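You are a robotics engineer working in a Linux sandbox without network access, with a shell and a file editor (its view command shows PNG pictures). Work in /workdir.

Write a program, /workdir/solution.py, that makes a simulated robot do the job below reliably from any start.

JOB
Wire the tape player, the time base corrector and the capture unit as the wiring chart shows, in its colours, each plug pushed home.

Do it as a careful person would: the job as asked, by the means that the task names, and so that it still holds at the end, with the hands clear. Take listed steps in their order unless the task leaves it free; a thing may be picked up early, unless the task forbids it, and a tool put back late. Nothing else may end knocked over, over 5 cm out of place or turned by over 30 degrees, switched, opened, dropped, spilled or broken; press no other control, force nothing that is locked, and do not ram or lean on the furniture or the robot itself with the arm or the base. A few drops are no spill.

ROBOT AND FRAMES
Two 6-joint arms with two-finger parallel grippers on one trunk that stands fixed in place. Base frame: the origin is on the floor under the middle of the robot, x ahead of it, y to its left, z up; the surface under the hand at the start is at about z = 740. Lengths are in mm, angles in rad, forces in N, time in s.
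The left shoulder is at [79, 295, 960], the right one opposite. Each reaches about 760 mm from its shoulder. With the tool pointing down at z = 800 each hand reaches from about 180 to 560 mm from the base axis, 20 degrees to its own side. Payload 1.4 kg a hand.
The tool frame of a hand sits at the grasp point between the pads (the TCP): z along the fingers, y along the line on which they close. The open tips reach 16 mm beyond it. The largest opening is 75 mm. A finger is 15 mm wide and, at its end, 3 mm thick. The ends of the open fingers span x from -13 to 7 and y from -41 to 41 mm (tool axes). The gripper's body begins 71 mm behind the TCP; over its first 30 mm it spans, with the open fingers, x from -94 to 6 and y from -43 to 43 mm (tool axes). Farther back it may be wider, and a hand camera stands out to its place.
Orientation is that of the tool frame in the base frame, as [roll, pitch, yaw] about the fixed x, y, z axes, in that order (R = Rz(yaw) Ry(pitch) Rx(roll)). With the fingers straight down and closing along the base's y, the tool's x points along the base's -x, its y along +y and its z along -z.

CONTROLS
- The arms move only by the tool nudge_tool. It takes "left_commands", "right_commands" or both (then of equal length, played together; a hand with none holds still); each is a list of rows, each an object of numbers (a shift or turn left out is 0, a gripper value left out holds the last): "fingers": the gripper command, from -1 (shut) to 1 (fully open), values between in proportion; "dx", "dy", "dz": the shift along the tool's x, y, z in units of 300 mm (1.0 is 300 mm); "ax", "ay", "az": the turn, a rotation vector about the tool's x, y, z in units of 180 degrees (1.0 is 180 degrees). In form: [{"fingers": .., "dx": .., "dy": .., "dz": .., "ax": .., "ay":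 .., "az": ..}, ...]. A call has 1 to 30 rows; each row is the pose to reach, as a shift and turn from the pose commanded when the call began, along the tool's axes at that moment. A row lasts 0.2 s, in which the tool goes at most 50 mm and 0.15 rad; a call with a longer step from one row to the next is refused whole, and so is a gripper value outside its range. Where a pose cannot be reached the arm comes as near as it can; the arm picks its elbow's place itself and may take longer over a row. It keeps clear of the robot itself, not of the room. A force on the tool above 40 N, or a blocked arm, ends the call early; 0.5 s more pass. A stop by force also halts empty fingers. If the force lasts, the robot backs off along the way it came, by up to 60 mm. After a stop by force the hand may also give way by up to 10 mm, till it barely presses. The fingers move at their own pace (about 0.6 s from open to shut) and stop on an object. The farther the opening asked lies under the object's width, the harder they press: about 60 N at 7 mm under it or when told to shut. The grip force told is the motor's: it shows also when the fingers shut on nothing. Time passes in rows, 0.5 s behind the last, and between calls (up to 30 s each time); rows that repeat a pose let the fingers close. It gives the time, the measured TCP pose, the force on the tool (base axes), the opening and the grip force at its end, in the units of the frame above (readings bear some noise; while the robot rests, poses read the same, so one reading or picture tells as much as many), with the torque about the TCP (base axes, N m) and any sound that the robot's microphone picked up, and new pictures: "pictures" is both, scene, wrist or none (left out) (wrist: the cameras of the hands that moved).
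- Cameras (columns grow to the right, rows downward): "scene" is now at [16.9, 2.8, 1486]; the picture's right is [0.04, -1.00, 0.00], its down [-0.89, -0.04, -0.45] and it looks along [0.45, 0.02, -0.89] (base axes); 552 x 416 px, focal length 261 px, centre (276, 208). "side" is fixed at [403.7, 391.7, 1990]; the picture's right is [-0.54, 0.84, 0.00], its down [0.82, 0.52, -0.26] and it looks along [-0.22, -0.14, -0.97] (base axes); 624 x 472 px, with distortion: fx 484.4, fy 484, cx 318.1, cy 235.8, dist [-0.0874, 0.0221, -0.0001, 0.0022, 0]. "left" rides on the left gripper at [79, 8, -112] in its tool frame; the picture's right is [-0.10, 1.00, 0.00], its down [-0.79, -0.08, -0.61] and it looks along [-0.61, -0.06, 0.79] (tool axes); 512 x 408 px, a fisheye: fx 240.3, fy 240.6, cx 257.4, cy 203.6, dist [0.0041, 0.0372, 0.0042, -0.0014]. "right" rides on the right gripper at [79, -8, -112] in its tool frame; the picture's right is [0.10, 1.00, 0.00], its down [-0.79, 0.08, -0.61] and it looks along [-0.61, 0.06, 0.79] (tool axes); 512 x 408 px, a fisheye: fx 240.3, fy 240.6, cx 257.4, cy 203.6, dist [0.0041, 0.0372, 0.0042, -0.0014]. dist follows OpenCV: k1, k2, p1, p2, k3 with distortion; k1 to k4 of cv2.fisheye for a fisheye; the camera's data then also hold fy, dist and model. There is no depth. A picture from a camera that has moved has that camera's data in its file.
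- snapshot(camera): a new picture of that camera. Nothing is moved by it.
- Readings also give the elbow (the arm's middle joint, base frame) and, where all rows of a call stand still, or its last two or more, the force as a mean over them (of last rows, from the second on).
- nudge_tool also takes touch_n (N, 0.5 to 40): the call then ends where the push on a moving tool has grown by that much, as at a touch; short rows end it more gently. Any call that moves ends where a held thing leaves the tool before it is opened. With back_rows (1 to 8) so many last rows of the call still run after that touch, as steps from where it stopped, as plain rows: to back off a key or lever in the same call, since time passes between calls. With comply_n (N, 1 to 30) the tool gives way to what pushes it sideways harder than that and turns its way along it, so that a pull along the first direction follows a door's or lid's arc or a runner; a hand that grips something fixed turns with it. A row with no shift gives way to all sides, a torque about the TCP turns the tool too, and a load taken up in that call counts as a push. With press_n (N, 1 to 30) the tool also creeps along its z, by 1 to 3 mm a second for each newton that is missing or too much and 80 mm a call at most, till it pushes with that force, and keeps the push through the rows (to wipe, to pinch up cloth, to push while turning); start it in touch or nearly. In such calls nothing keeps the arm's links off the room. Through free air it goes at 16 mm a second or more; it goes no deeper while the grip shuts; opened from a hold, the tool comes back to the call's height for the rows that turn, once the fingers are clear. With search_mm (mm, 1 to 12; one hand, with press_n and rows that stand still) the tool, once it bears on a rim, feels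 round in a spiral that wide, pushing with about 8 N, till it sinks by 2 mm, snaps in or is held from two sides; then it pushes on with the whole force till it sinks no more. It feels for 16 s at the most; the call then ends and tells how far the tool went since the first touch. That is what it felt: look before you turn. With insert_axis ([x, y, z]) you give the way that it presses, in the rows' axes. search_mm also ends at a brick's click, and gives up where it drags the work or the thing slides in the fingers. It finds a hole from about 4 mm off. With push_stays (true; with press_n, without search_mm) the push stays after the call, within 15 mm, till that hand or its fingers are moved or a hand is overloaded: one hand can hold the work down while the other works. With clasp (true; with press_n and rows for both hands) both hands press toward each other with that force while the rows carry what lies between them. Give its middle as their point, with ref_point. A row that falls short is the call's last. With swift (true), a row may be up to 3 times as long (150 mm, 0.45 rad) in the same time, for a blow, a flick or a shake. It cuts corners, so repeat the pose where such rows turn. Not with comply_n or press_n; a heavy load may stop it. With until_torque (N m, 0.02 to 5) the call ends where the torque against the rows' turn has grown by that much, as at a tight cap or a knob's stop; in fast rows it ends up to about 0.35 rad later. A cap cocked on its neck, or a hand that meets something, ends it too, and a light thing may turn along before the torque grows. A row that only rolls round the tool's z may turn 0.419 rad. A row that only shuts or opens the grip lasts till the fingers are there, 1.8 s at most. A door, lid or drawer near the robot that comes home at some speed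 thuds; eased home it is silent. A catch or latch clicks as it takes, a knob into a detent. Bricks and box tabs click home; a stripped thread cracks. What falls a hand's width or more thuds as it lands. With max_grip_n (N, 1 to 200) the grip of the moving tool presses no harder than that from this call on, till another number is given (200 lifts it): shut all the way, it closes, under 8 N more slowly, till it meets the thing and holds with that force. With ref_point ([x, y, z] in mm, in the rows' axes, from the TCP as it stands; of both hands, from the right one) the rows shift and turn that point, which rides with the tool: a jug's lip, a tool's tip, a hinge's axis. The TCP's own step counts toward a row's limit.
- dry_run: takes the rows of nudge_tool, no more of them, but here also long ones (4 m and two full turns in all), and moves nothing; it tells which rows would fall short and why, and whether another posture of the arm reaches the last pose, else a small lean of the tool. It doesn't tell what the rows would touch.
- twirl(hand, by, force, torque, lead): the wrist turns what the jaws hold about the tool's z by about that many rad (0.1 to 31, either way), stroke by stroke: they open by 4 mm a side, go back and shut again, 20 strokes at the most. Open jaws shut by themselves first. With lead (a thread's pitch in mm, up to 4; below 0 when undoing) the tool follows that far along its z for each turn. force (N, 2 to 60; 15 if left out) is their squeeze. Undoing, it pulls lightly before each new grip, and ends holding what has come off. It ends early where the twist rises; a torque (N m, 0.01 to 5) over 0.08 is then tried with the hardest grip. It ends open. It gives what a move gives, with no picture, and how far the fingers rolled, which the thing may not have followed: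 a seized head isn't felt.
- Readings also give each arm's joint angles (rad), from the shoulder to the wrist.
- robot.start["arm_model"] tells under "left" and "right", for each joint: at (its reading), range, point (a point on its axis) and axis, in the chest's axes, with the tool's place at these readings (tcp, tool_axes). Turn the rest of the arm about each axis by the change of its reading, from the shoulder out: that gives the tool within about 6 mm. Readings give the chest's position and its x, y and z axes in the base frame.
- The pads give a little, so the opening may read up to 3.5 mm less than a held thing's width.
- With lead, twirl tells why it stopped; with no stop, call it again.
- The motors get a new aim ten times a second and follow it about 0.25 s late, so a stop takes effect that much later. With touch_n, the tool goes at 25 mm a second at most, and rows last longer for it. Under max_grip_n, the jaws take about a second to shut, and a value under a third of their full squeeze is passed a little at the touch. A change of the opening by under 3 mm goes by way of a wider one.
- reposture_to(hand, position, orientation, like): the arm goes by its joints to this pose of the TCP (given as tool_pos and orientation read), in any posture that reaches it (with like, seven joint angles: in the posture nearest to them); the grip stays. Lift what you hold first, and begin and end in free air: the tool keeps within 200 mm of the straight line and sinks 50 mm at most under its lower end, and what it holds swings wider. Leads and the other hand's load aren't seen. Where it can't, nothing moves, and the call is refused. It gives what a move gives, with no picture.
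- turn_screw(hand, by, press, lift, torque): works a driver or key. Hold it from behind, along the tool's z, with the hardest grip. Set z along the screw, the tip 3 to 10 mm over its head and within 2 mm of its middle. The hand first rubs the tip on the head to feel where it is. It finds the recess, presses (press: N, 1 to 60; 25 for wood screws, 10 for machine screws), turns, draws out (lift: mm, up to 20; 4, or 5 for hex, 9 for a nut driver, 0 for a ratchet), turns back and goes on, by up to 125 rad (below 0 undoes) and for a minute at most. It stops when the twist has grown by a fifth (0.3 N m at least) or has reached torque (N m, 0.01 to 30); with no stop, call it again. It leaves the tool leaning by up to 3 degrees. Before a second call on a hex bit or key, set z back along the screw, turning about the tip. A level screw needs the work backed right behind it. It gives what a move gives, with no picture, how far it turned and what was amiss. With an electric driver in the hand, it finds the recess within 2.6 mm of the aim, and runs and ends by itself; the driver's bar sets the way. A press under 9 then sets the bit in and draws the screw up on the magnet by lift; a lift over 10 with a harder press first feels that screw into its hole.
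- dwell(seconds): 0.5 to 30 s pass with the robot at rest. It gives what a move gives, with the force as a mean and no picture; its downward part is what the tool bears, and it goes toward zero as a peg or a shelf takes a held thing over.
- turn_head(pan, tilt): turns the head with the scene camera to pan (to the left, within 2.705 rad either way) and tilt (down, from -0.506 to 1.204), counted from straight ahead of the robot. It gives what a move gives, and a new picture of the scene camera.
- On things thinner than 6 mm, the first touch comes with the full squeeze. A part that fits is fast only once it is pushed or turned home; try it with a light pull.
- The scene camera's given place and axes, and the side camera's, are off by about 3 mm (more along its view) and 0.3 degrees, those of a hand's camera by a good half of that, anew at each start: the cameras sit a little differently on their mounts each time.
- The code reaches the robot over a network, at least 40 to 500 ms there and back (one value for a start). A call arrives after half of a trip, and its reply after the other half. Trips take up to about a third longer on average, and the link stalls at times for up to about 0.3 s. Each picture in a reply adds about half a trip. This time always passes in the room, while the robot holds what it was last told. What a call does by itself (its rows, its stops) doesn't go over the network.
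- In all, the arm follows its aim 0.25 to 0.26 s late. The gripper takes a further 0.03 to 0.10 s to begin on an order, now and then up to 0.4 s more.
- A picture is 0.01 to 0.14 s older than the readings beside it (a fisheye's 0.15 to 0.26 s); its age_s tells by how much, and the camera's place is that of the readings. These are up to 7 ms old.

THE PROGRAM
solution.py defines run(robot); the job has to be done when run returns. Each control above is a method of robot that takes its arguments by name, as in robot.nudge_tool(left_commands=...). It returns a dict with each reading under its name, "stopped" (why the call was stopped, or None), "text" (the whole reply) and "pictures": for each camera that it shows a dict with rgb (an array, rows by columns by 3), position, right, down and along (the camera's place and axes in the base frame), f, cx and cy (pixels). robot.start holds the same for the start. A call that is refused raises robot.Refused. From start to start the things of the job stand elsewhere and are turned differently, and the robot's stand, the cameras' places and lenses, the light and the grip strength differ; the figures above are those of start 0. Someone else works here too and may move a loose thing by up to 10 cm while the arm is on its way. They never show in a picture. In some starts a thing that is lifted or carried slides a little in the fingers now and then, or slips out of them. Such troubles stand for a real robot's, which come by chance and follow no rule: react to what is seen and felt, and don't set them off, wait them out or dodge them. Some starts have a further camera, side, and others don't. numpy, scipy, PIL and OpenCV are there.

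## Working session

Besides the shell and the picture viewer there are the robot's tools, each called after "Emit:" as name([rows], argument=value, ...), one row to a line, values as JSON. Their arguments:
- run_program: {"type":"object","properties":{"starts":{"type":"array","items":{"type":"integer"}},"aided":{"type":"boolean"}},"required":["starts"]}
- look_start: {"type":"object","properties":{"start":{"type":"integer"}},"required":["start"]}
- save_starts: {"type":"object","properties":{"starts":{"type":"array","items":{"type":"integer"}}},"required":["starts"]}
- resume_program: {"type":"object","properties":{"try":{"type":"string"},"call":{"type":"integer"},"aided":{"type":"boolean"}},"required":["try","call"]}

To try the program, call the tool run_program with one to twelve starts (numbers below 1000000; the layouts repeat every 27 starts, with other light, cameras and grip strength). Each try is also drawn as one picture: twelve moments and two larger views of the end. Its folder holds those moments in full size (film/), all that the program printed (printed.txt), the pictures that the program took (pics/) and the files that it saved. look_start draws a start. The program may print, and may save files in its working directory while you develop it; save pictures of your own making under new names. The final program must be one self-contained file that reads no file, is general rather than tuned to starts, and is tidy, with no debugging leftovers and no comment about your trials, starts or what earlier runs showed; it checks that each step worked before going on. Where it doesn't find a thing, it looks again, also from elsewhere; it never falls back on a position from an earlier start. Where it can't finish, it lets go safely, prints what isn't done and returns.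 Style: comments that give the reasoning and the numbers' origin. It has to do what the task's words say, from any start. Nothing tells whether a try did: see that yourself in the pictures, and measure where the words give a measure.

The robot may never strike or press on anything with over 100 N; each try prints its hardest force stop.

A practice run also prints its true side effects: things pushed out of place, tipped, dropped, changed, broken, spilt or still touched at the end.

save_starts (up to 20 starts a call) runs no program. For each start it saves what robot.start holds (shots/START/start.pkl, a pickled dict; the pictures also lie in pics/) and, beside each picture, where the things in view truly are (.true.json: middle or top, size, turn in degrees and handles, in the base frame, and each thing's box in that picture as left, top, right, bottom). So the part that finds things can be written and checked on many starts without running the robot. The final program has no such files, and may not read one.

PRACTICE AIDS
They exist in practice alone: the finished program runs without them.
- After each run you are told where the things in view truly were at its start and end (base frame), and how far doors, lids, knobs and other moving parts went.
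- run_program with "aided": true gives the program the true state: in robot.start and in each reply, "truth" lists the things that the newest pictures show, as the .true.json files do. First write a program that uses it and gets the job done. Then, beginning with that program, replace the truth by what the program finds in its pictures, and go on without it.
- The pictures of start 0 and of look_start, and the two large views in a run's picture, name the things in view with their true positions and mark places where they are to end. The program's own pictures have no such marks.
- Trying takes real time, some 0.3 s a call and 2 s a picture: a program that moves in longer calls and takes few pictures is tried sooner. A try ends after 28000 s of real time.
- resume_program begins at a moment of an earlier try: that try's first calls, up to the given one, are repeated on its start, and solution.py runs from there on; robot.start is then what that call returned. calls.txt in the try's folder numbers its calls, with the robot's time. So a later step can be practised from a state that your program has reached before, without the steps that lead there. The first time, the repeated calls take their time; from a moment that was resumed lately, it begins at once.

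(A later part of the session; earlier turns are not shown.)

```bash
cd /workdir/dev; cat parts/20_view.py parts/30_row.py
```

```text
# ---------------------------------------------------------------- a hand camera's picture

class View:
    """A fisheye picture with the camera's calibrated pose."""

    def __init__(self, picture, arm):
        self.rgb, self.arm, self.width = picture["rgb"], arm, arm.width
        self.focal = np.array([picture["f"], picture.get("fy", picture["f"])])
        self.centre = np.array([picture["cx"], picture["cy"]])
        self.dist = picture["dist"]
        axes = Rotation.from_matrix(np.array([picture[k] for k in ("right", "down", "along")]).T).as_matrix()
        self.axes_in_tool = arm.read_R.T @ axes
        self.place_in_tool = arm.read_R.T @ (picture["position"] - arm.read_p)
        self.place()
        self.free = self.outside_hand()
        self.smooth = np.dstack([cv2.GaussianBlur(self.rgb.astype(np.float32), (0, 0), 0.6), self.free])

    def place(self):
        """Takes the camera's pose from the arm, which must not have moved since the picture."""
        self.tcp, self.tool = self.arm.pose()
        self.R = self.tool @ self.axes_in_tool
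        self.eye = self.tcp + self.tool @ (self.place_in_tool + self.arm.cal[MOUNT])

    def project(self, local):
        r = np.hypot(local[..., 0], local[..., 1]) + 1e-9
        angle = np.arctan2(r, local[..., 2])
        k, a2 = self.dist, angle * angle
        radius = angle * (1 + a2 * (k[0] + a2 * (k[1] + a2 * (k[2] + a2 * k[3]))))
        return self.centre + self.focal * local[..., :2] * (radius / r)[..., None]

    def pixels(self, points):
        return self.project((np.asarray(points, float) - self.eye) @ self.R)

    def rays(self, pixels):
        xy = (np.asarray(pixels, float) - self.centre) / self.focal
        radius = np.linalg.norm(xy, axis=-1, keepdims=True) + 1e-9
        angle, k = radius, self.dist
        for _ in range(12):
            a2 = angle * angle
            angle = radius / (1 + a2 * (k[0] + a2 * (k[1] + a2 * (k[2] + a2 * k[3]))))
        return np.concatenate([xy / radius * np.sin(angle), np.cos(angle)], -1) @ self.R.T

    def at_height(self, pixels, z):
        rays = self.rays(pixels)
        return self.eye + rays * (z - self.eye[2]) / np.minimum(rays[..., 2:], -1e-3)

    def sample(self, image, points):
        """Values of a picture-sized image at a two-dimensional array of world points."""
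        uv = self.pixels(points).astype(np.float32)
        return cv2.remap(image, uv[..., 0], uv[..., 1], cv2.INTER_LINEAR)

    def outside_hand(self):
        """1 where the picture shows the room: inside the lens's circle and beside the gripper."""
        free = np.zeros(self.rgb.shape[:2], np.uint8)
        cv2.circle(free, tuple(int(c) for c in self.centre), int(1.12 * self.focal[0]), 1, -1)
        w = self.width / 2
        # Outlines (y, z) on the fingers' back plane, x = 5, with 2 mm to spare.
        finger = [(w - 1, 23), (w + 6, 23), (w + 8, -5), (w + 18, -28), (w + 28, -50), (w + 28, -75),
                  (0, -75), (0, -57), (0.45 * w - 2, -57), (0.7 * w - 2, -15)]
        body = [(0, -66), (46, -66), (46, -90), (26, -95), (26, -125), (0, -125)]
        for outline in (finger, body):
            for sign in (-1, 1):
                points = np.array([(5, sign * y, z) for y, z in outline]) @ self.tool.T + self.tcp
                cv2.fillPoly(free, [self.pixels(points).round().astype(np.int32)], 0)
        return free.astype(np.float32)

    def patch(self, plug, margin):
        """The pixels on a plug and within margin (mm) of it: rays, colours, ground model, weights."""
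        mask = np.zeros(self.rgb.shape[:2], np.uint8)
        ring = np.linspace(0, 2 * np.pi, 12, endpoint=False)[:, None]
        side = unit(np.cross(plug.axis, UP))
        ring = np.cos(ring) * side + np.sin(ring) * np.cross(plug.axis, side)
        for _, a, b, radius in plug.parts()[1:]:
            ends = plug.at(np.array([max(a - margin, BOOT_END - 1), b + margin]))
            outline = self.pixels((ends[:, None] + ring * (radius + margin)).reshape(-1, 3))
            cv2.fillConvexPoly(mask, cv2.convexHull(outline.round().astype(np.int32)), 1)
        rows, cols = np.nonzero(mask * self.free)
        if len(rows) < 60:
            return None
        pixels = np.c_[cols, rows]
        rgb = self.rgb[rows, cols].astype(float)
        rgb /= np.median(rgb) + 10
        rgb -= 0.6 * rgb.mean(1, keepdims=True)  # shadows change the brightness more than the hue
        ground = np.c_[np.ones(len(rows)), (pixels - pixels.mean(0)) / 50].T
        return self, self.rays(pixels), rgb, ground, np.ones((len(rows), 1))


# ---------------------------------------------------------------- the row of units

# The three units are screwed down side by side with their fronts in one plane.
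# Each socket from left to right: name, ring colour, distance from the first
# (mm), the width of its label (mm) and its unit. All measured in hand-camera pictures.
SOCKETS = [
    ("player L OUT", "white", 0.0, 28, 0),
    ("player R OUT", "red", 50.7, 29, 0),
    ("player TIMECODE", "grey", 104.6, 49, 0),
    ("player VIDEO OUT", "yellow", 161.5, 50, 0),
    ("corrector VIDEO OUT", "yellow", 258.1, 50, 1),
    ("corrector VIDEO IN", "yellow", 329.9, 42, 1),
    ("capture VIDEO IN", "yellow", 425.3, 42, 2),
    ("capture L IN", "white", 487.9, 19.5, 2),
    ("capture R IN", "red", 538.5, 20, 2),
]
SOCKET_S = np.array([s[2] for s in SOCKETS])
SOCKET_Z = TABLE_Z + 35.0
LABEL_RISE = 20.8
ROW_MIDDLE = 270.0
# Each unit: from and to along the row, height of its top over the table, colours of panel and print.
UNITS = [(-37, 198, 92, (115, 103, 88), (45, 40, 35)),
         (221, 367, 76, (36, 44, 66), (125, 120, 115)),
         (390, 576, 82, (36, 34, 32), (125, 120, 115))]
UNIT_DEPTH = 125
RING_RGB = {"white": (160, 150, 140), "red": (100, 40, 35), "grey": (68, 63, 61), "yellow": (122, 96, 42)}


def mark_picture(socket, label, step, blur):
    """What a socket's ring (or its label, blurred to a bar) looks like from straight ahead."""
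    _, colour, _, width, box = SOCKETS[socket]
    half = (width / 2 + 3, 7) if label else (14, 14)
    fine = step / 4
    s, z = np.meshgrid(*[np.arange(-4 * round(h / step), 4 * round(h / step) + 1) * fine for h in half])
    picture = np.zeros(s.shape + (3,), np.float32) + np.float32(UNITS[box][3])
    if label:
        picture[(np.abs(s) < width / 2) & (np.abs(z) < 4.4)] = UNITS[box][4]
    else:
        for radius, rgb in ((12.6, (30, 28, 26)), (11.3, RING_RGB[colour]), (8, (108, 100, 95)), (3.5, (35, 33, 31))):
            picture[np.hypot(s, z) < radius] = rgb
    return np.ascontiguousarray(cv2.GaussianBlur(picture, (0, 0), blur / fine)[::4, ::4])


def best_match(image, template):
    """Score and sub-pixel offset from the image's middle of the best match; score 0 at the border."""
    scores = cv2.matchTemplate(image, template, cv2.TM_CCOEFF_NORMED)
    _, score, _, (col, row) = cv2.minMaxLoc(scores)
    if not (0 < col < scores.shape[1] - 1 and 0 < row < scores.shape[0] - 1):
        return 0.0, np.zeros(2)
    peak = [at + 0.5 * (a - c) / (a - 2 * b + c - 1e-9)
            for at, (a, b, c) in ((col, scores[row, col - 1:col + 2]), (row, scores[row - 1:row + 2, col]))]
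    return score, np.array(peak) - (np.array(scores.shape[::-1]) - 1) / 2


def search_rings(view):
    """Finds the row with no knowledge of its place: {socket: pixel}, empty if it isn't seen."""
    found, step = [], 1.5
    y, z = np.meshgrid(np.arange(480, -481, -step), np.arange(90, -91, -step) + SOCKET_Z)
    for x in (370, 410, 450, 495, 545, 600):  # trial distances, a tenth apart: the ring's size must fit
        plane = np.stack([np.full_like(y, x), y, z], -1)
        flat = view.sample(view.rgb, plane).astype(np.float32)
        for socket in (0, 1, 2, 3, 4, 6, 7, 8):  # each pairing of ring and panel colour
            template = mark_picture(socket, False, step, 1.5)
            scores = cv2.matchTemplate(flat, template, cv2.TM_CCOEFF_NORMED)
            half = template.shape[0] // 2
            for r, c in zip(*np.nonzero((scores > 0.62) & (scores == cv2.dilate(scores, np.ones((9, 9)))))):
                found.append((scores[r, c], SOCKETS[socket][1], view.pixels(plane[r + half, c + half])))
    rings = []
    for _, colour, pixel in sorted(found, key=lambda f: -f[0]):
        if len(rings) < 20 and all(np.linalg.norm(pixel - other) > 5 for _, other in rings):
            rings.append((colour, pixel))
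    if len(rings) < 5:
        return {}
    pixels = np.array([pixel for _, pixel in rings])
    places = view.at_height(pixels, SOCKET_Z)
    fits = np.array([[c == s[1] or {c, s[1]} == {"white", "grey"} for c, _ in rings] for s in SOCKETS])
    # Any two rings, taken for two sockets, predict all the others.
    best, best_gaps = 0.0, None
    pairs = np.argwhere(fits)
    for i, a in pairs:
        for j, b in pairs[pairs[:, 0] > i + 1]:
            along = (places[b] - places[a]) / (SOCKET_S[j] - SOCKET_S[i])
            if 0.7 < -along[1] < 1.4 and abs(along[0]) < 0.7:
                expected = view.pixels(places[a] + np.outer(SOCKET_S - SOCKET_S[i], along))
                gaps = np.linalg.norm(expected[:, None] - pixels, axis=2) + 99 * ~fits
                score = np.exp(-(gaps.min(1) / 6) ** 2).sum()
                if score > best:
                    best, best_gaps = score, gaps
    if best < 4.2:
        return {}
    return {i: pixels[gaps.argmin()] for i, gaps in enumerate(best_gaps) if gaps.min() < 8}


class Row:
    """The place of the row and the calibration of both arms, in one Kalman filter.

    The rings and labels are landmarks of known spacing, so every picture of them
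    tells where the hand really is. Working in the row's frame makes the arms'
    reading errors of several degrees drop out.
    """

    def __init__(self, arms):
        self.arms = list(arms)
        self.place = np.array([480.0, 0.0, 0.0])  # x, y of the middle, and heading into the panels
        self.cov = np.diag(np.r_[150, 150, 0.3, np.tile(ARM_SPREAD, 2)] ** 2)
        self.plugged = set()
        for arm in self.arms:
            # The fingertips are known to be read within some millimetres in the working area.
            q, _ = arm.solve(np.array([380, 150 * arm.sign, 820]), hand_axes(0, 0.4))
            jac = np.zeros((3, len(self.cov)))
            jac[:, self.columns(arm)] = arm.sensitivity(arm.pose(q)[0], q)[3:]
            gain = self.cov @ jac.T @ np.linalg.inv(jac @ self.cov @ jac.T + 5.0 ** 2 * np.eye(3))
            self.cov -= gain @ jac @ self.cov

    def columns(self, arm):
        return 3 + len(arm.cal) * self.arms.index(arm) + np.arange(len(arm.cal))

    @property
    def heading(self):
        return self.place[2]

    @property
    def inward(self):
        return direction(self.heading)

    def point(self, s, out=0.0, z=SOCKET_Z):
        """World point(s) s along the row from the first socket and out in front of the panels."""
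        s, out, z = (np.asarray(a, float)[..., None] for a in (s, out, z))
        return (np.r_[self.place[:2], 0] + (s - ROW_MIDDLE) * direction(self.heading - np.pi / 2)
                - out * self.inward + z * UP)

    def local(self, points):
        """The inverse of point(): s, out and z."""
        d = np.asarray(points) - np.r_[self.place[:2], 0]
        return d @ direction(self.heading - np.pi / 2) + ROW_MIDDLE, -d @ self.inward, d[..., 2]

    def jacobian(self, view, marks):
        """Predicted pixels of marks (s, z), and their derivative by the filter's state."""
        points = self.point(marks[:, 0], 0, marks[:, 1])
        pixels = view.pixels(points)
        by_point = np.stack([view.pixels(points + 0.1 * e) - pixels for e in np.eye(3)], -1) / 0.1
        moves = np.zeros((len(marks), 3, len(self.cov)))
        moves[:, 0, 0] = moves[:, 1, 1] = 1
        moves[:, :, 2] = np.cross(UP, points - self.point(ROW_MIDDLE))
        camera = view.arm.sensitivity(view.eye)
        turned = np.cross(camera[:3].T[None], (points - view.eye)[:, None]).transpose(0, 2, 1)
        moves[:, :, self.columns(view.arm)] = -camera[3:] - turned
        return pixels, (by_point @ moves).reshape(-1, len(self.cov))

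    def state(self):
        return np.concatenate([self.place] + [arm.cal for arm in self.arms])

    def set_state(self, state):
        self.place = state[:3].copy()
        for arm in self.arms:
            arm.cal = state[self.columns(arm)]

    def absorb(self, view, marks, pixels, noise, prior):
        """Iterated, outlier-proof update from the prior state. Gives the new covariance and the misses."""
        info = np.linalg.inv(self.cov)
        for k in range(12):
            expected, jac = self.jacobian(view, marks)
            miss = np.linalg.norm(pixels - expected, axis=1)
            scale = max(2.0 * noise.min(), 40 * 0.4 ** k)  # tighten slowly, so that a poor start recovers
            weight = np.repeat(1 / noise ** 2 / (1 + (miss / scale) ** 2) ** 2, 2)
            hessian = info + (jac.T * weight) @ jac
            pull = (jac.T * weight) @ (pixels - expected).ravel() + info @ (prior - self.state())
            self.set_state(self.state() + np.linalg.solve(hessian, pull))
            view.place()
        return np.linalg.inv(hessian), miss

    def match_marks(self, view, radius):
        """Rings and labels found within radius (mm) of their expected places: marks, pixels, noise."""
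        step, seen = (0.5 if radius <= 5 else 1.0), []
        for socket, s in enumerate(SOCKET_S):
            for label in (False, True):
                if socket in self.plugged and not label:
                    continue
                z = SOCKET_Z + LABEL_RISE * label
                ray = self.point(s, 0, z) - view.eye
                facing = unit(ray) @ self.inward
                mm_per_pixel = np.linalg.norm(ray) / view.focal[0] / max(facing, 1e-3)
                if mm_per_pixel > 3.5 or facing < 0.35:
                    continue
                template = mark_picture(socket, label, step, np.hypot(0.7 * mm_per_pixel, 1.2 * label + 0.3))
                half = np.array(template.shape[1::-1]) // 2
                ds, dz = np.meshgrid(*[np.arange(-n, n + 1) * step for n in half + int(radius / step)])
                flat = view.sample(view.rgb, self.point(s + ds, 0, z - dz)).astype(np.float32)
                if label:
                    flat = cv2.GaussianBlur(flat, (0, 0), 1.3 / step)
                score, (a, b) = best_match(flat, template)
                ds, dz = np.meshgrid(*[np.linspace(-n, n, 9) * step for n in half])
                outline = self.point(s + a * step + ds, 0, z - b * step - dz)
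                if score > 0.72 and view.sample(view.free, outline).min() > 0.5:
                    seen.append((s, z, *view.pixels(outline[4, 4]), 0.5 if label else 0.25))
        seen = np.array(seen).reshape(-1, 5)
        return seen[:, :2], seen[:, 2:4], seen[:, 4]

    def fix(self, view, search=False):
        """Learns from a picture; gives the number of landmarks that agree."""
        arm, drift = view.arm, self.columns(view.arm)[DRIFT]
        # The drifting part of the offsets is forgotten over some 0.4 rad of travel.
        keep, arm.travel = 0.95 * np.exp(-arm.travel / 0.4), 0.0
        arm.cal[DRIFT] *= keep
        self.cov[drift] *= keep
        self.cov[:, drift] *= keep
        self.cov[drift, drift] += (1 - keep ** 2) * ARM_SPREAD[DRIFT] ** 2
        view.place()
        prior, radii = self.state(), (8, 3)
        if search:
            rings = search_rings(view)
            if not rings:
                return 0
            marks = np.array([(SOCKET_S[i], SOCKET_Z) for i in rings])
            self.absorb(view, marks, np.array(list(rings.values())), np.ones(len(marks)), prior)
        else:
            _, jac = self.jacobian(view, np.array([[self.local(view.tcp)[0], SOCKET_Z]]))
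            if np.trace(jac @ self.cov @ jac.T) > 3.0 ** 2:
                radii = (18, 8, 3)
        for radius in radii:
            marks, pixels, noise = self.match_marks(view, radius)
            if len(marks) < 3:
                break
            cov, miss = self.absorb(view, marks, pixels, noise, prior)
        else:
            good = int((miss < 3 * noise).sum())
            view.miss = miss  #DEV
            if good >= max(3, 0.6 * len(marks)):
                self.cov = cov
                return good
        self.set_state(prior)
        view.place()
        return 0
```

```bash
cd /workdir/dev; cat parts/40_plug.py parts/45_room.py
```

```text
# ---------------------------------------------------------------- plugs

# Measured in close pictures, in mm along a plug from the joint of boot and body.
BODY_RADIUS, BODY_END, COLLAR_END, BOOT_END = 7.0, 23.0, 28.0, -10.3
PINS = {"white": (29.0, 3.1), "red": (29.0, 3.1), "yellow": (9.5, 2.8)}  # length and radius
LYING_Z = TABLE_Z + BODY_RADIUS
# Colours relative to the grey table's.
PLUG_RGB = {"white": (1.4, 1.38, 1.33), "red": (1.1, 0.42, 0.36), "yellow": (1.3, 1.08, 0.45)}
BOOT_RGB, METAL_RGB = (0.3, 0.3, 0.3), (0.8, 0.78, 0.75)


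class Plug:
    """A plug's colour, the place of its joint, and its axis toward the pin."""

    def __init__(self, colour, joint, axis, score=0.0):
        self.colour, self.joint, self.axis, self.score = colour, np.array(joint, float), unit(np.array(axis)), score
        self.length = COLLAR_END + PINS[colour][0]

    def at(self, along):
        return self.joint + np.multiply.outer(along, self.axis)

    @property
    def middle(self):
        return self.at(BODY_END / 2)

    @property
    def tip(self):
        return self.at(self.length)

    @property
    def heading(self):
        return heading_of(self.axis)

    def moved(self, shift, turn):
        """A copy shifted, and turned about its body's middle."""
        axis = rot(turn) @ self.axis
        return Plug(self.colour, self.middle + shift - axis * BODY_END / 2, axis, self.score)

    def relative_to(self, p, R):
        """The same plug in the axes of a tool at this pose."""
        return Plug(self.colour, (self.joint - p) @ R, self.axis @ R)

    def carried_to(self, p, R):
        """The inverse of relative_to()."""
        return Plug(self.colour, p + R @ self.joint, R @ self.axis)

    def parts(self):
        """Cylinders from the cable to the tip: material, from, to, radius. The body's back is a disc of its own."""
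        pin = PINS[self.colour][1]
        return [(0, BOOT_END - 6, BOOT_END, 2.0), (1, BOOT_END, -5, 3.15), (1, -5, 0, 3.85), (2, 0, 0, BODY_RADIUS),
                (3, 0, BODY_END, BODY_RADIUS), (4, BODY_END, COLLAR_END, 6.6),
                (5, COLLAR_END, self.length - 2.5, pin), (5, self.length - 2.5, self.length - 0.7, 0.7 * pin)]

    def cover(self, eye, rays, blur):
        """For each ray, how much it shows of each material, and its offset from the axis."""
        cos = rays @ self.axis
        sin = np.sqrt(np.maximum(1 - cos ** 2, 1e-4))
        start = eye - self.joint
        across = rays @ np.cross(start, self.axis) / sin
        reach = (cos * (start @ self.axis) - rays @ start) / sin ** 2
        along = start @ self.axis + reach * cos
        soft = 0.6 * blur * np.clip(reach, 50, 900)
        shown = np.zeros((6, len(rays)))
        for material, a, b, radius in self.parts()[::1 if start @ self.axis > 0 else -1]:  # far to near
            # A slanting ray runs some way along the axis while it is inside the cylinder.
            run = np.sqrt(np.maximum(radius ** 2 - across ** 2, 0)) * np.abs(cos) / sin
            inside = (expit((radius - np.abs(across)) / soft) * expit((along + run - a) * sin / soft)
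                      * expit((b - along + run) * sin / soft))
            shown *= 1 - inside
            shown[material] += inside
        return shown, across

    def __repr__(self):  #DEV
        return f"<{self.colour} {self.joint.round(1)} h{np.degrees(self.heading):.1f} p{np.degrees(np.arcsin(self.axis[2])):.1f} s{self.score:.2f}>"  #DEV


def plug_template(colour):
    """Sample points (along, across, toward the camera) and the colours expected there."""
    body, table = PLUG_RGB[colour], (0.95, 0.95, 0.95)
    groups = [((-7, -5.5, -4, -2.5), (-1.5, -0.5, 0.5, 1.5), 3, BOOT_RGB),
              ((3, 7, 12, 17, 21), (-4, -1.5, 1.5, 4), 6, body),
              ((-17, -15, -13), (0,), 2, np.add(body, table) / 2),
              ((26, 28, 31, 34), (-1, 1), 3, METAL_RGB),
              ((-8, -5), (-9, 9), 0, table),
              ((3, 9, 15, 21, 27), (-10.5, 10.5), 0, table),
              ((34, 38), (-6.5, 6.5), 0, table)]
    points = [(a, w, lift) for along, across, lift, _ in groups for a in along for w in across]
    colours = [rgb for along, across, _, rgb in groups for _ in range(len(along) * len(across))]
    return np.array(points, float), np.array(colours)


def template_scores(view, joints, axes):
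    """How well each colour of plug fits at each pose: correlation of the sampled colours, by colour."""
    points, _ = plug_template("red")
    across = unit(np.cross(axes, view.eye - joints))
    world = joints[:, None] + points @ np.stack([axes, across, np.cross(across, axes)], 1)
    samples = np.concatenate([view.sample(view.smooth, part) for part in np.array_split(world, len(world) // 9999 + 1)])
    free = samples[..., 3]
    table = np.median(samples[:, points[:, 2] == 0, :3], axis=1, keepdims=True) + 5
    seen = samples[..., :3] / table

    def features(rgb):
        # Brightness is soft-clipped, so that one very dark or bright sample cannot carry the score.
        grey = rgb.mean(-1, keepdims=True)
        light = np.tanh(2 * (grey - 1))
        return np.concatenate([0.6 * (light - light.mean(-2, keepdims=True)), rgb - grey], -1).reshape(*rgb.shape[:-2], -1)

    seen, scores = features(seen), {}
    size = np.linalg.norm(seen, axis=1)
    for colour in PLUG_RGB:
        wanted = features(plug_template(colour)[1])
        # Faint patterns count less; so does a plug that the fingers hide.
        scores[colour] = seen @ unit(wanted) / np.hypot(size, 0.15 * np.linalg.norm(wanted)) * (free.mean(1) > 0.8)
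    return scores


def find_plugs(view, where, height=LYING_Z):
    """Plugs that lie at this height, best first. where(points) tells the places that count."""
    grey = view.smooth[..., :3].mean(2)
    found = []
    for size in (1.0, 2.5):  # a boot is 5 to 15 pixels wide
        spot = cv2.GaussianBlur(grey, (0, 0), size) / (cv2.GaussianBlur(grey, (0, 0), 3 * size) + 5)
        dark = (spot < 0.88) & (spot == cv2.erode(spot, np.ones((5, 5)))) & (view.free > 0)
        found.append(np.argwhere(dark)[:, ::-1])
    boots = view.at_height(np.concatenate(found), height + 2) - 2 * UP
    boots = boots[where(boots) & (np.linalg.norm(boots - view.eye, axis=1) < 520)]
    if not len(boots):
        return []
    headings = direction(np.radians(np.arange(0, 360, 10)))
    axes = np.tile(headings, (len(boots), 1))
    joints = np.repeat(boots, len(headings), 0) + 4.5 * axes
    rough = [Plug(colour, joints[i], axes[i], scores[i]) for colour, scores in template_scores(view, joints, axes).items()
             for i in np.nonzero(scores > 0.42)[0]]
    steps = np.array(np.meshgrid([-2.5, -1.2, 0, 1.2, 2.5], [-2, -1, 0, 1, 2], [-0.1, -0.05, 0, 0.05, 0.1])).reshape(3, -1)
    plugs = []
    for plug in distinct(rough, 6)[:30]:
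        axes = direction(plug.heading + steps[2])
        joints = plug.middle + (steps[0, :, None] - BODY_END / 2) * axes + steps[1, :, None] * np.cross(UP, axes)
        plugs += [Plug(colour, joints[scores.argmax()], axes[scores.argmax()], scores.max())
                  for colour, scores in template_scores(view, joints, axes).items()]
    return [plug for plug in distinct(plugs, 12) if plug.score > 0.55]


def distinct(plugs, gap):
    """The best of each group of plugs that claim the same place."""
    kept = []
    for plug in sorted(plugs, key=lambda p: -p.score):
        if all(min(np.linalg.norm(plug.middle - other.middle), np.linalg.norm(plug.at(-5) - other.at(-5)) + 3) > gap
               for other in kept):
            kept.append(plug)
    return kept


def fit_plug(views, plug, free_shifts, free_turns):
    """Refines a plug by rendering it into the pictures and comparing.

    free_shifts and free_turns are the ways it may move, each as long as its
    expected error. The colours of the parts and of the ground are fitted too.
    """
    shifts, turns = np.reshape(free_shifts, (-1, 3)), np.reshape(free_turns, (-1, 3))

    def posed(x):
        return plug.moved(x[:len(shifts)] @ shifts, x[len(shifts):] @ turns)

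    def misses(x, patches, blur):
        trial, out = posed(x), [x]
        for view, rays, rgb, ground, weight in patches:
            shown, across = trial.cover(view.eye, rays, blur / view.focal[0])
            side = np.clip(across / BODY_RADIUS, -1, 1)
            plastic = shown[0] + 0.72 * shown[2] + shown[3]  # the back is in shade
            shading = [shown[0], shown[2], shown[3] * side, shown[3] * side ** 2, shown[4] * side]
            basis = np.vstack([plastic, shown[[1, 4, 5]], (1 - shown.sum(0)) * ground, shading]).T * weight
            ridge = np.diag([1e-3] * (basis.shape[1] - 5) + [0.1 * len(rays)] * 2 + [0.01 * len(rays)] * 3)
            colours = np.linalg.solve(basis.T @ basis + ridge, basis.T @ (rgb * weight))
            out.append((np.sqrt(ridge) @ colours).ravel() / 0.25)
            out.append((basis @ colours - rgb * weight).ravel() / 0.25)
        return np.concatenate(out)

    x = np.zeros(len(shifts) + len(turns))
    for blur, margin in ((2.0, 5), (1.0, 3), (0.8, 3)):
        patches = [patch for patch in (view.patch(posed(x), margin) for view in views) if patch]
        for _ in range(4):
            miss = misses(x, patches, blur)
            jac = np.stack([misses(x + 0.01 * e, patches, blur) - miss for e in np.eye(len(x))], 1) / 0.01
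            x = x - np.linalg.solve(jac.T @ jac, jac.T @ miss)
    return posed(x)


def fit_lying(view, plug):
    return fit_plug([view], plug, [[3, 0, 0], [0, 3, 0]], [0.1 * UP])


def triangulate(high, low, plug):
    """A plug's pose from two pictures taken at different heights, and how far (mm) they disagree."""
    for _ in range(2):
        fits = [fit_lying(view, plug) for view in (high, low)]
        # Each fit slides along its line of sight if the assumed height changes.
        slopes = [(fit.middle - view.eye) / (fit.middle[2] - view.eye[2]) for fit, view in zip(fits, (high, low))]
        closing, gap = slopes[0] - slopes[1], fits[1].middle - fits[0].middle
        rise = closing @ gap / (closing @ closing)
        plug = fits[1].moved(rise * slopes[1], wrap(fits[0].heading - fits[1].heading) * UP)
    return plug, np.linalg.norm(gap - rise * closing)


# ---------------------------------------------------------------- room for the hand

PLATE_X, PLATE_Z = 162.0, 860.0  # front and top of the plate that carries the arms, as dry_run reports them
CHART = (-900, -125, -400, 185, 1005)  # the chart stands left of the row; a box as in clearance(), with 20 mm to spare
TABLE_FRONT, TABLE_RIGHT = 255.0, 730.0  # the table's edges: in front of the row, and along it


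def hand_outline(opening, held=None):
    """Points on the hand, and on the plug in it, in tool axes."""
    h = opening / 2
    # Cross-sections (z, from x, to x, half width) of gripper, camera and wrist, from the pictures.
    solids = [[(-101, -94, 30, 45), (-71, -94, 6, 45), (-50, -68, 6, min(h + 25, 45)), (-23, -40, 6, h + 14),
               (-5, -27, 6, h + 6), (16, -13, 7, h + 3)],
              [(-135, 60, 100, 22), (-106, 60, 100, 22)],
              [(-260, -85, 5, 45), (-101, -85, 5, 45)]]
    points = [] if held is None else list(held.at(np.linspace(BOOT_END, held.length, 5)))
    for sections in map(np.array, solids):
        for z in np.linspace(sections[0, 0], sections[-1, 0], 11):
            x0, x1, half = (np.interp(z, sections[:, 0], column) for column in sections.T[1:])
            points += product(np.linspace(x0, x1, 5), (-half, 0, half), [z])
    return np.array(points)


def clearance(row, p, R, outline):
    """Least distance (mm) of the outline from the robot's plate, the chart, the units and the plugs in them."""
    points = p + outline @ R.T
    s, out, z = row.local(points)
    boxes = [CHART] + [(s0, s1, -UNIT_DEPTH, 0, TABLE_Z + height) for s0, s1, height, _, _ in UNITS]
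    boxes += [(SOCKET_S[i] - 8, SOCKET_S[i] + 8, 0, 55, SOCKET_Z + 8) for i in row.plugged]
    gaps = [np.max([s0 - s, s - s1, back - out, out - front, z - top], 0) for s0, s1, back, front, top in boxes]
    return min(np.min(gaps), np.maximum(points[:, 0] - PLATE_X, z - PLATE_Z).min())


def on_open_table(row, points):
    """Which of these places are table that a loose plug can lie on."""
    s, out, _ = row.local(points)
    beside = (s < UNITS[0][0] - 8) | (s > UNITS[-1][1] + 8)
    return (((out > 4) | beside & (out > -UNIT_DEPTH)) & (out < TABLE_FRONT + 15) & (s < TABLE_RIGHT)
            & ((s > CHART[1] - 15) | (out > CHART[3] - 15)) & (s > CHART[1] - 120) & (points[..., 0] > PLATE_X))


class Clutter:
    """A map of where a picture shows cables or plugs on the table."""

    STEP, CORNER = 2.0, np.array([200.0, -400.0])

    def __init__(self, view):
        y, x = np.meshgrid(np.arange(400) * self.STEP + self.CORNER[1], np.arange(200) * self.STEP + self.CORNER[0])
        places = np.stack([x, y, np.full_like(x, TABLE_Z + 2)], -1)
        top = view.sample(view.rgb, places)
        contrast = np.abs(np.log((top + 10.0) / (cv2.medianBlur(top, 21) + 10.0))).max(2)
        self.map = np.where(view.sample(view.free, places) > 0.9, np.clip(contrast / 0.1 - 0.8, 0, 1), 0.12)

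    def around(self, plug):
        """How much of the table is covered where the plug would lie and the fingers would land."""
        along, across = np.meshgrid(np.arange(-14, plug.length, 2.0), np.arange(-22, 23, 2.0))
        places = plug.at(along) + across[..., None] * np.cross(UP, plug.axis)
        i, j = np.clip((places[..., :2] - self.CORNER) / self.STEP, 0, np.array(self.map.shape) - 1).astype(int).T
        return self.map[i, j].mean()


# ---------------------------------------------------------------- choosing a grasp

# A plug is put in with the fingers this far from upright. Steeper, and the gripper's
# front would meet the panel; flatter, and the camera would come near the table.
PLUG_TILT = np.radians(35)
OPENING = 28.0


class Grasp(namedtuple("Grasp", "arm turn tilt lean")):
    """A way to take a plug: the hand's heading less the plug's, and the hand's tilt and lean."""

    @property
    def can_insert(self):
        return abs(self.turn) < 1 and self.tilt == PLUG_TILT

    def pose(self, plug, opening=OPENING):
        """The tool's pose with the pads on the plug's body and a fingertip at the level of its underside."""
        R = hand_axes(plug.heading + self.turn, self.tilt, self.lean)
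        # For plugging in, hold the body's rear part, so that the collar stands out beyond the fingertips.
        point = plug.at(7.5 if self.can_insert else BODY_END / 2)
        drop = 5.5 * abs(R[2, 0]) + (opening / 2 + 3) * abs(R[2, 1])  # of the lowest corner, below the tip's middle
        return point - R @ [1, 0, 16 - (BODY_RADIUS - 0.5 - drop) / -R[2, 2]], R


class Planner:
    """Chooses how to take a plug, and where to put it down if no hand can plug it in from there.

    The last joint turns only 118 degrees either way, and the long leads cross from one
    arm's reach to the other's; so many plugs have to be laid down once on their way.
    """

    def __init__(self, rig):
        self.row, self.arms = rig.row, list(rig.arms.values())
        self.outline = hand_outline(OPENING)

    def allows(self, grasp, plug, strict=True):
        """Whether the hand can come down on the plug this way; strict leaves a reserve for errors."""
        p, R = grasp.pose(plug)
        margin, room = (0.10, 6) if strict else (0.04, 1)
        return (min(clearance(self.row, p + rise * UP, R, self.outline) for rise in (0, 40, 80)) > room
                and grasp.arm.reaches(p, R, margin) and grasp.arm.reaches(p + 90 * UP, R, 0.0))

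    def leans(self, socket):
        """For each arm that reaches the socket, the least lean with which it does; the best arm first."""
        found = {}
        place = self.row.point(SOCKET_S[socket])
        for lean, arm in product(np.radians([0, 12, 24]), sorted(self.arms, key=lambda a: -a.sign * place[1])):
            R = hand_axes(self.row.heading, PLUG_TILT, -arm.sign * lean)
            if arm not in found and all(arm.reaches(place + 11 * UP - out * self.row.inward, R, 0.15) for out in (15, 90)):
                found[arm] = -arm.sign * lean
        return found

    def direct(self, plug, arms, turns=(0, -6, 6, -12, 12)):
        """A grasp after which one of these arms can put the plug in, or None."""
        grasps = (Grasp(arm, turn, PLUG_TILT, 0.0) for turn in np.radians(turns) for arm in arms)
        return next((grasp for grasp in grasps if self.allows(grasp, plug)), None)

    def any_grasps(self, plug):
        """All ways to take the plug, the plainest first."""
        grasps = []
        for lean, turn in ((0, 0), (0, -12), (0, 12), (20, 0), (-20, 0), (30, 0), (-30, 0)):
            for tilt, flip, arm in product((15, -8, 35), (0, 180), self.arms):
                grasp = Grasp(arm, *np.radians([flip + turn, tilt, lean]))
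                known = any(g.arm is arm and g.tilt == grasp.tilt and abs(g.turn - grasp.turn) < 1 for g in grasps)
                if not known and self.allows(grasp, plug):
                    grasps.append(grasp)
        return grasps

    def resting_place(self, colour, grasps, socket, clutter):
        """One of the grasps, and a free place where it can lay the plug for a direct grasp; or None."""
        goal, arms, spots = self.row.point(SOCKET_S[socket], 130), list(self.leans(socket)), []
        for out, y, heading in product((65, 85, 105, 130, 160), np.arange(-240, 241, 20), np.radians([0, -25, 25, -45, 45, -65, 65])):
            joint = self.row.point(self.row.local([0, y, 0])[0], out, LYING_Z)
            spot = Plug(colour, joint, direction(self.row.heading + heading))
            if self.row.local(spot.tip)[1] > 25:
                spots.append((12 * clutter.around(spot) + np.linalg.norm(joint - goal) / 300 + 0.3 * abs(heading), spot))
        second_best = None
        for _, spot in sorted(spots, key=lambda s: s[0]):
            # It may come to rest a little turned, or pulled back by its cable.
            likely = [spot.moved(-8 * self.row.inward, turn * UP) for turn in (-0.2, 0.2)]
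            good = all(self.direct(plug, arms, (0,)) for plug in likely)
            if good or second_best is None:
                for grasp in grasps:
                    if self.allows(grasp._replace(turn=round(grasp.turn / np.pi) * np.pi, lean=0.0), spot):
                        if good:
                            return grasp, spot
                        second_best = grasp, spot
                        break
        return second_best

    def plan(self, plug, socket, clutter):
        """A grasp and the place to lay the plug down (None: plug it in); or None if it can't be taken."""
        grasp = self.direct(plug, list(self.leans(socket)))
        if grasp:
            return grasp, None
        grasps = self.any_grasps(plug)
        return self.resting_place(plug.colour, grasps, socket, clutter) if grasps else None
```

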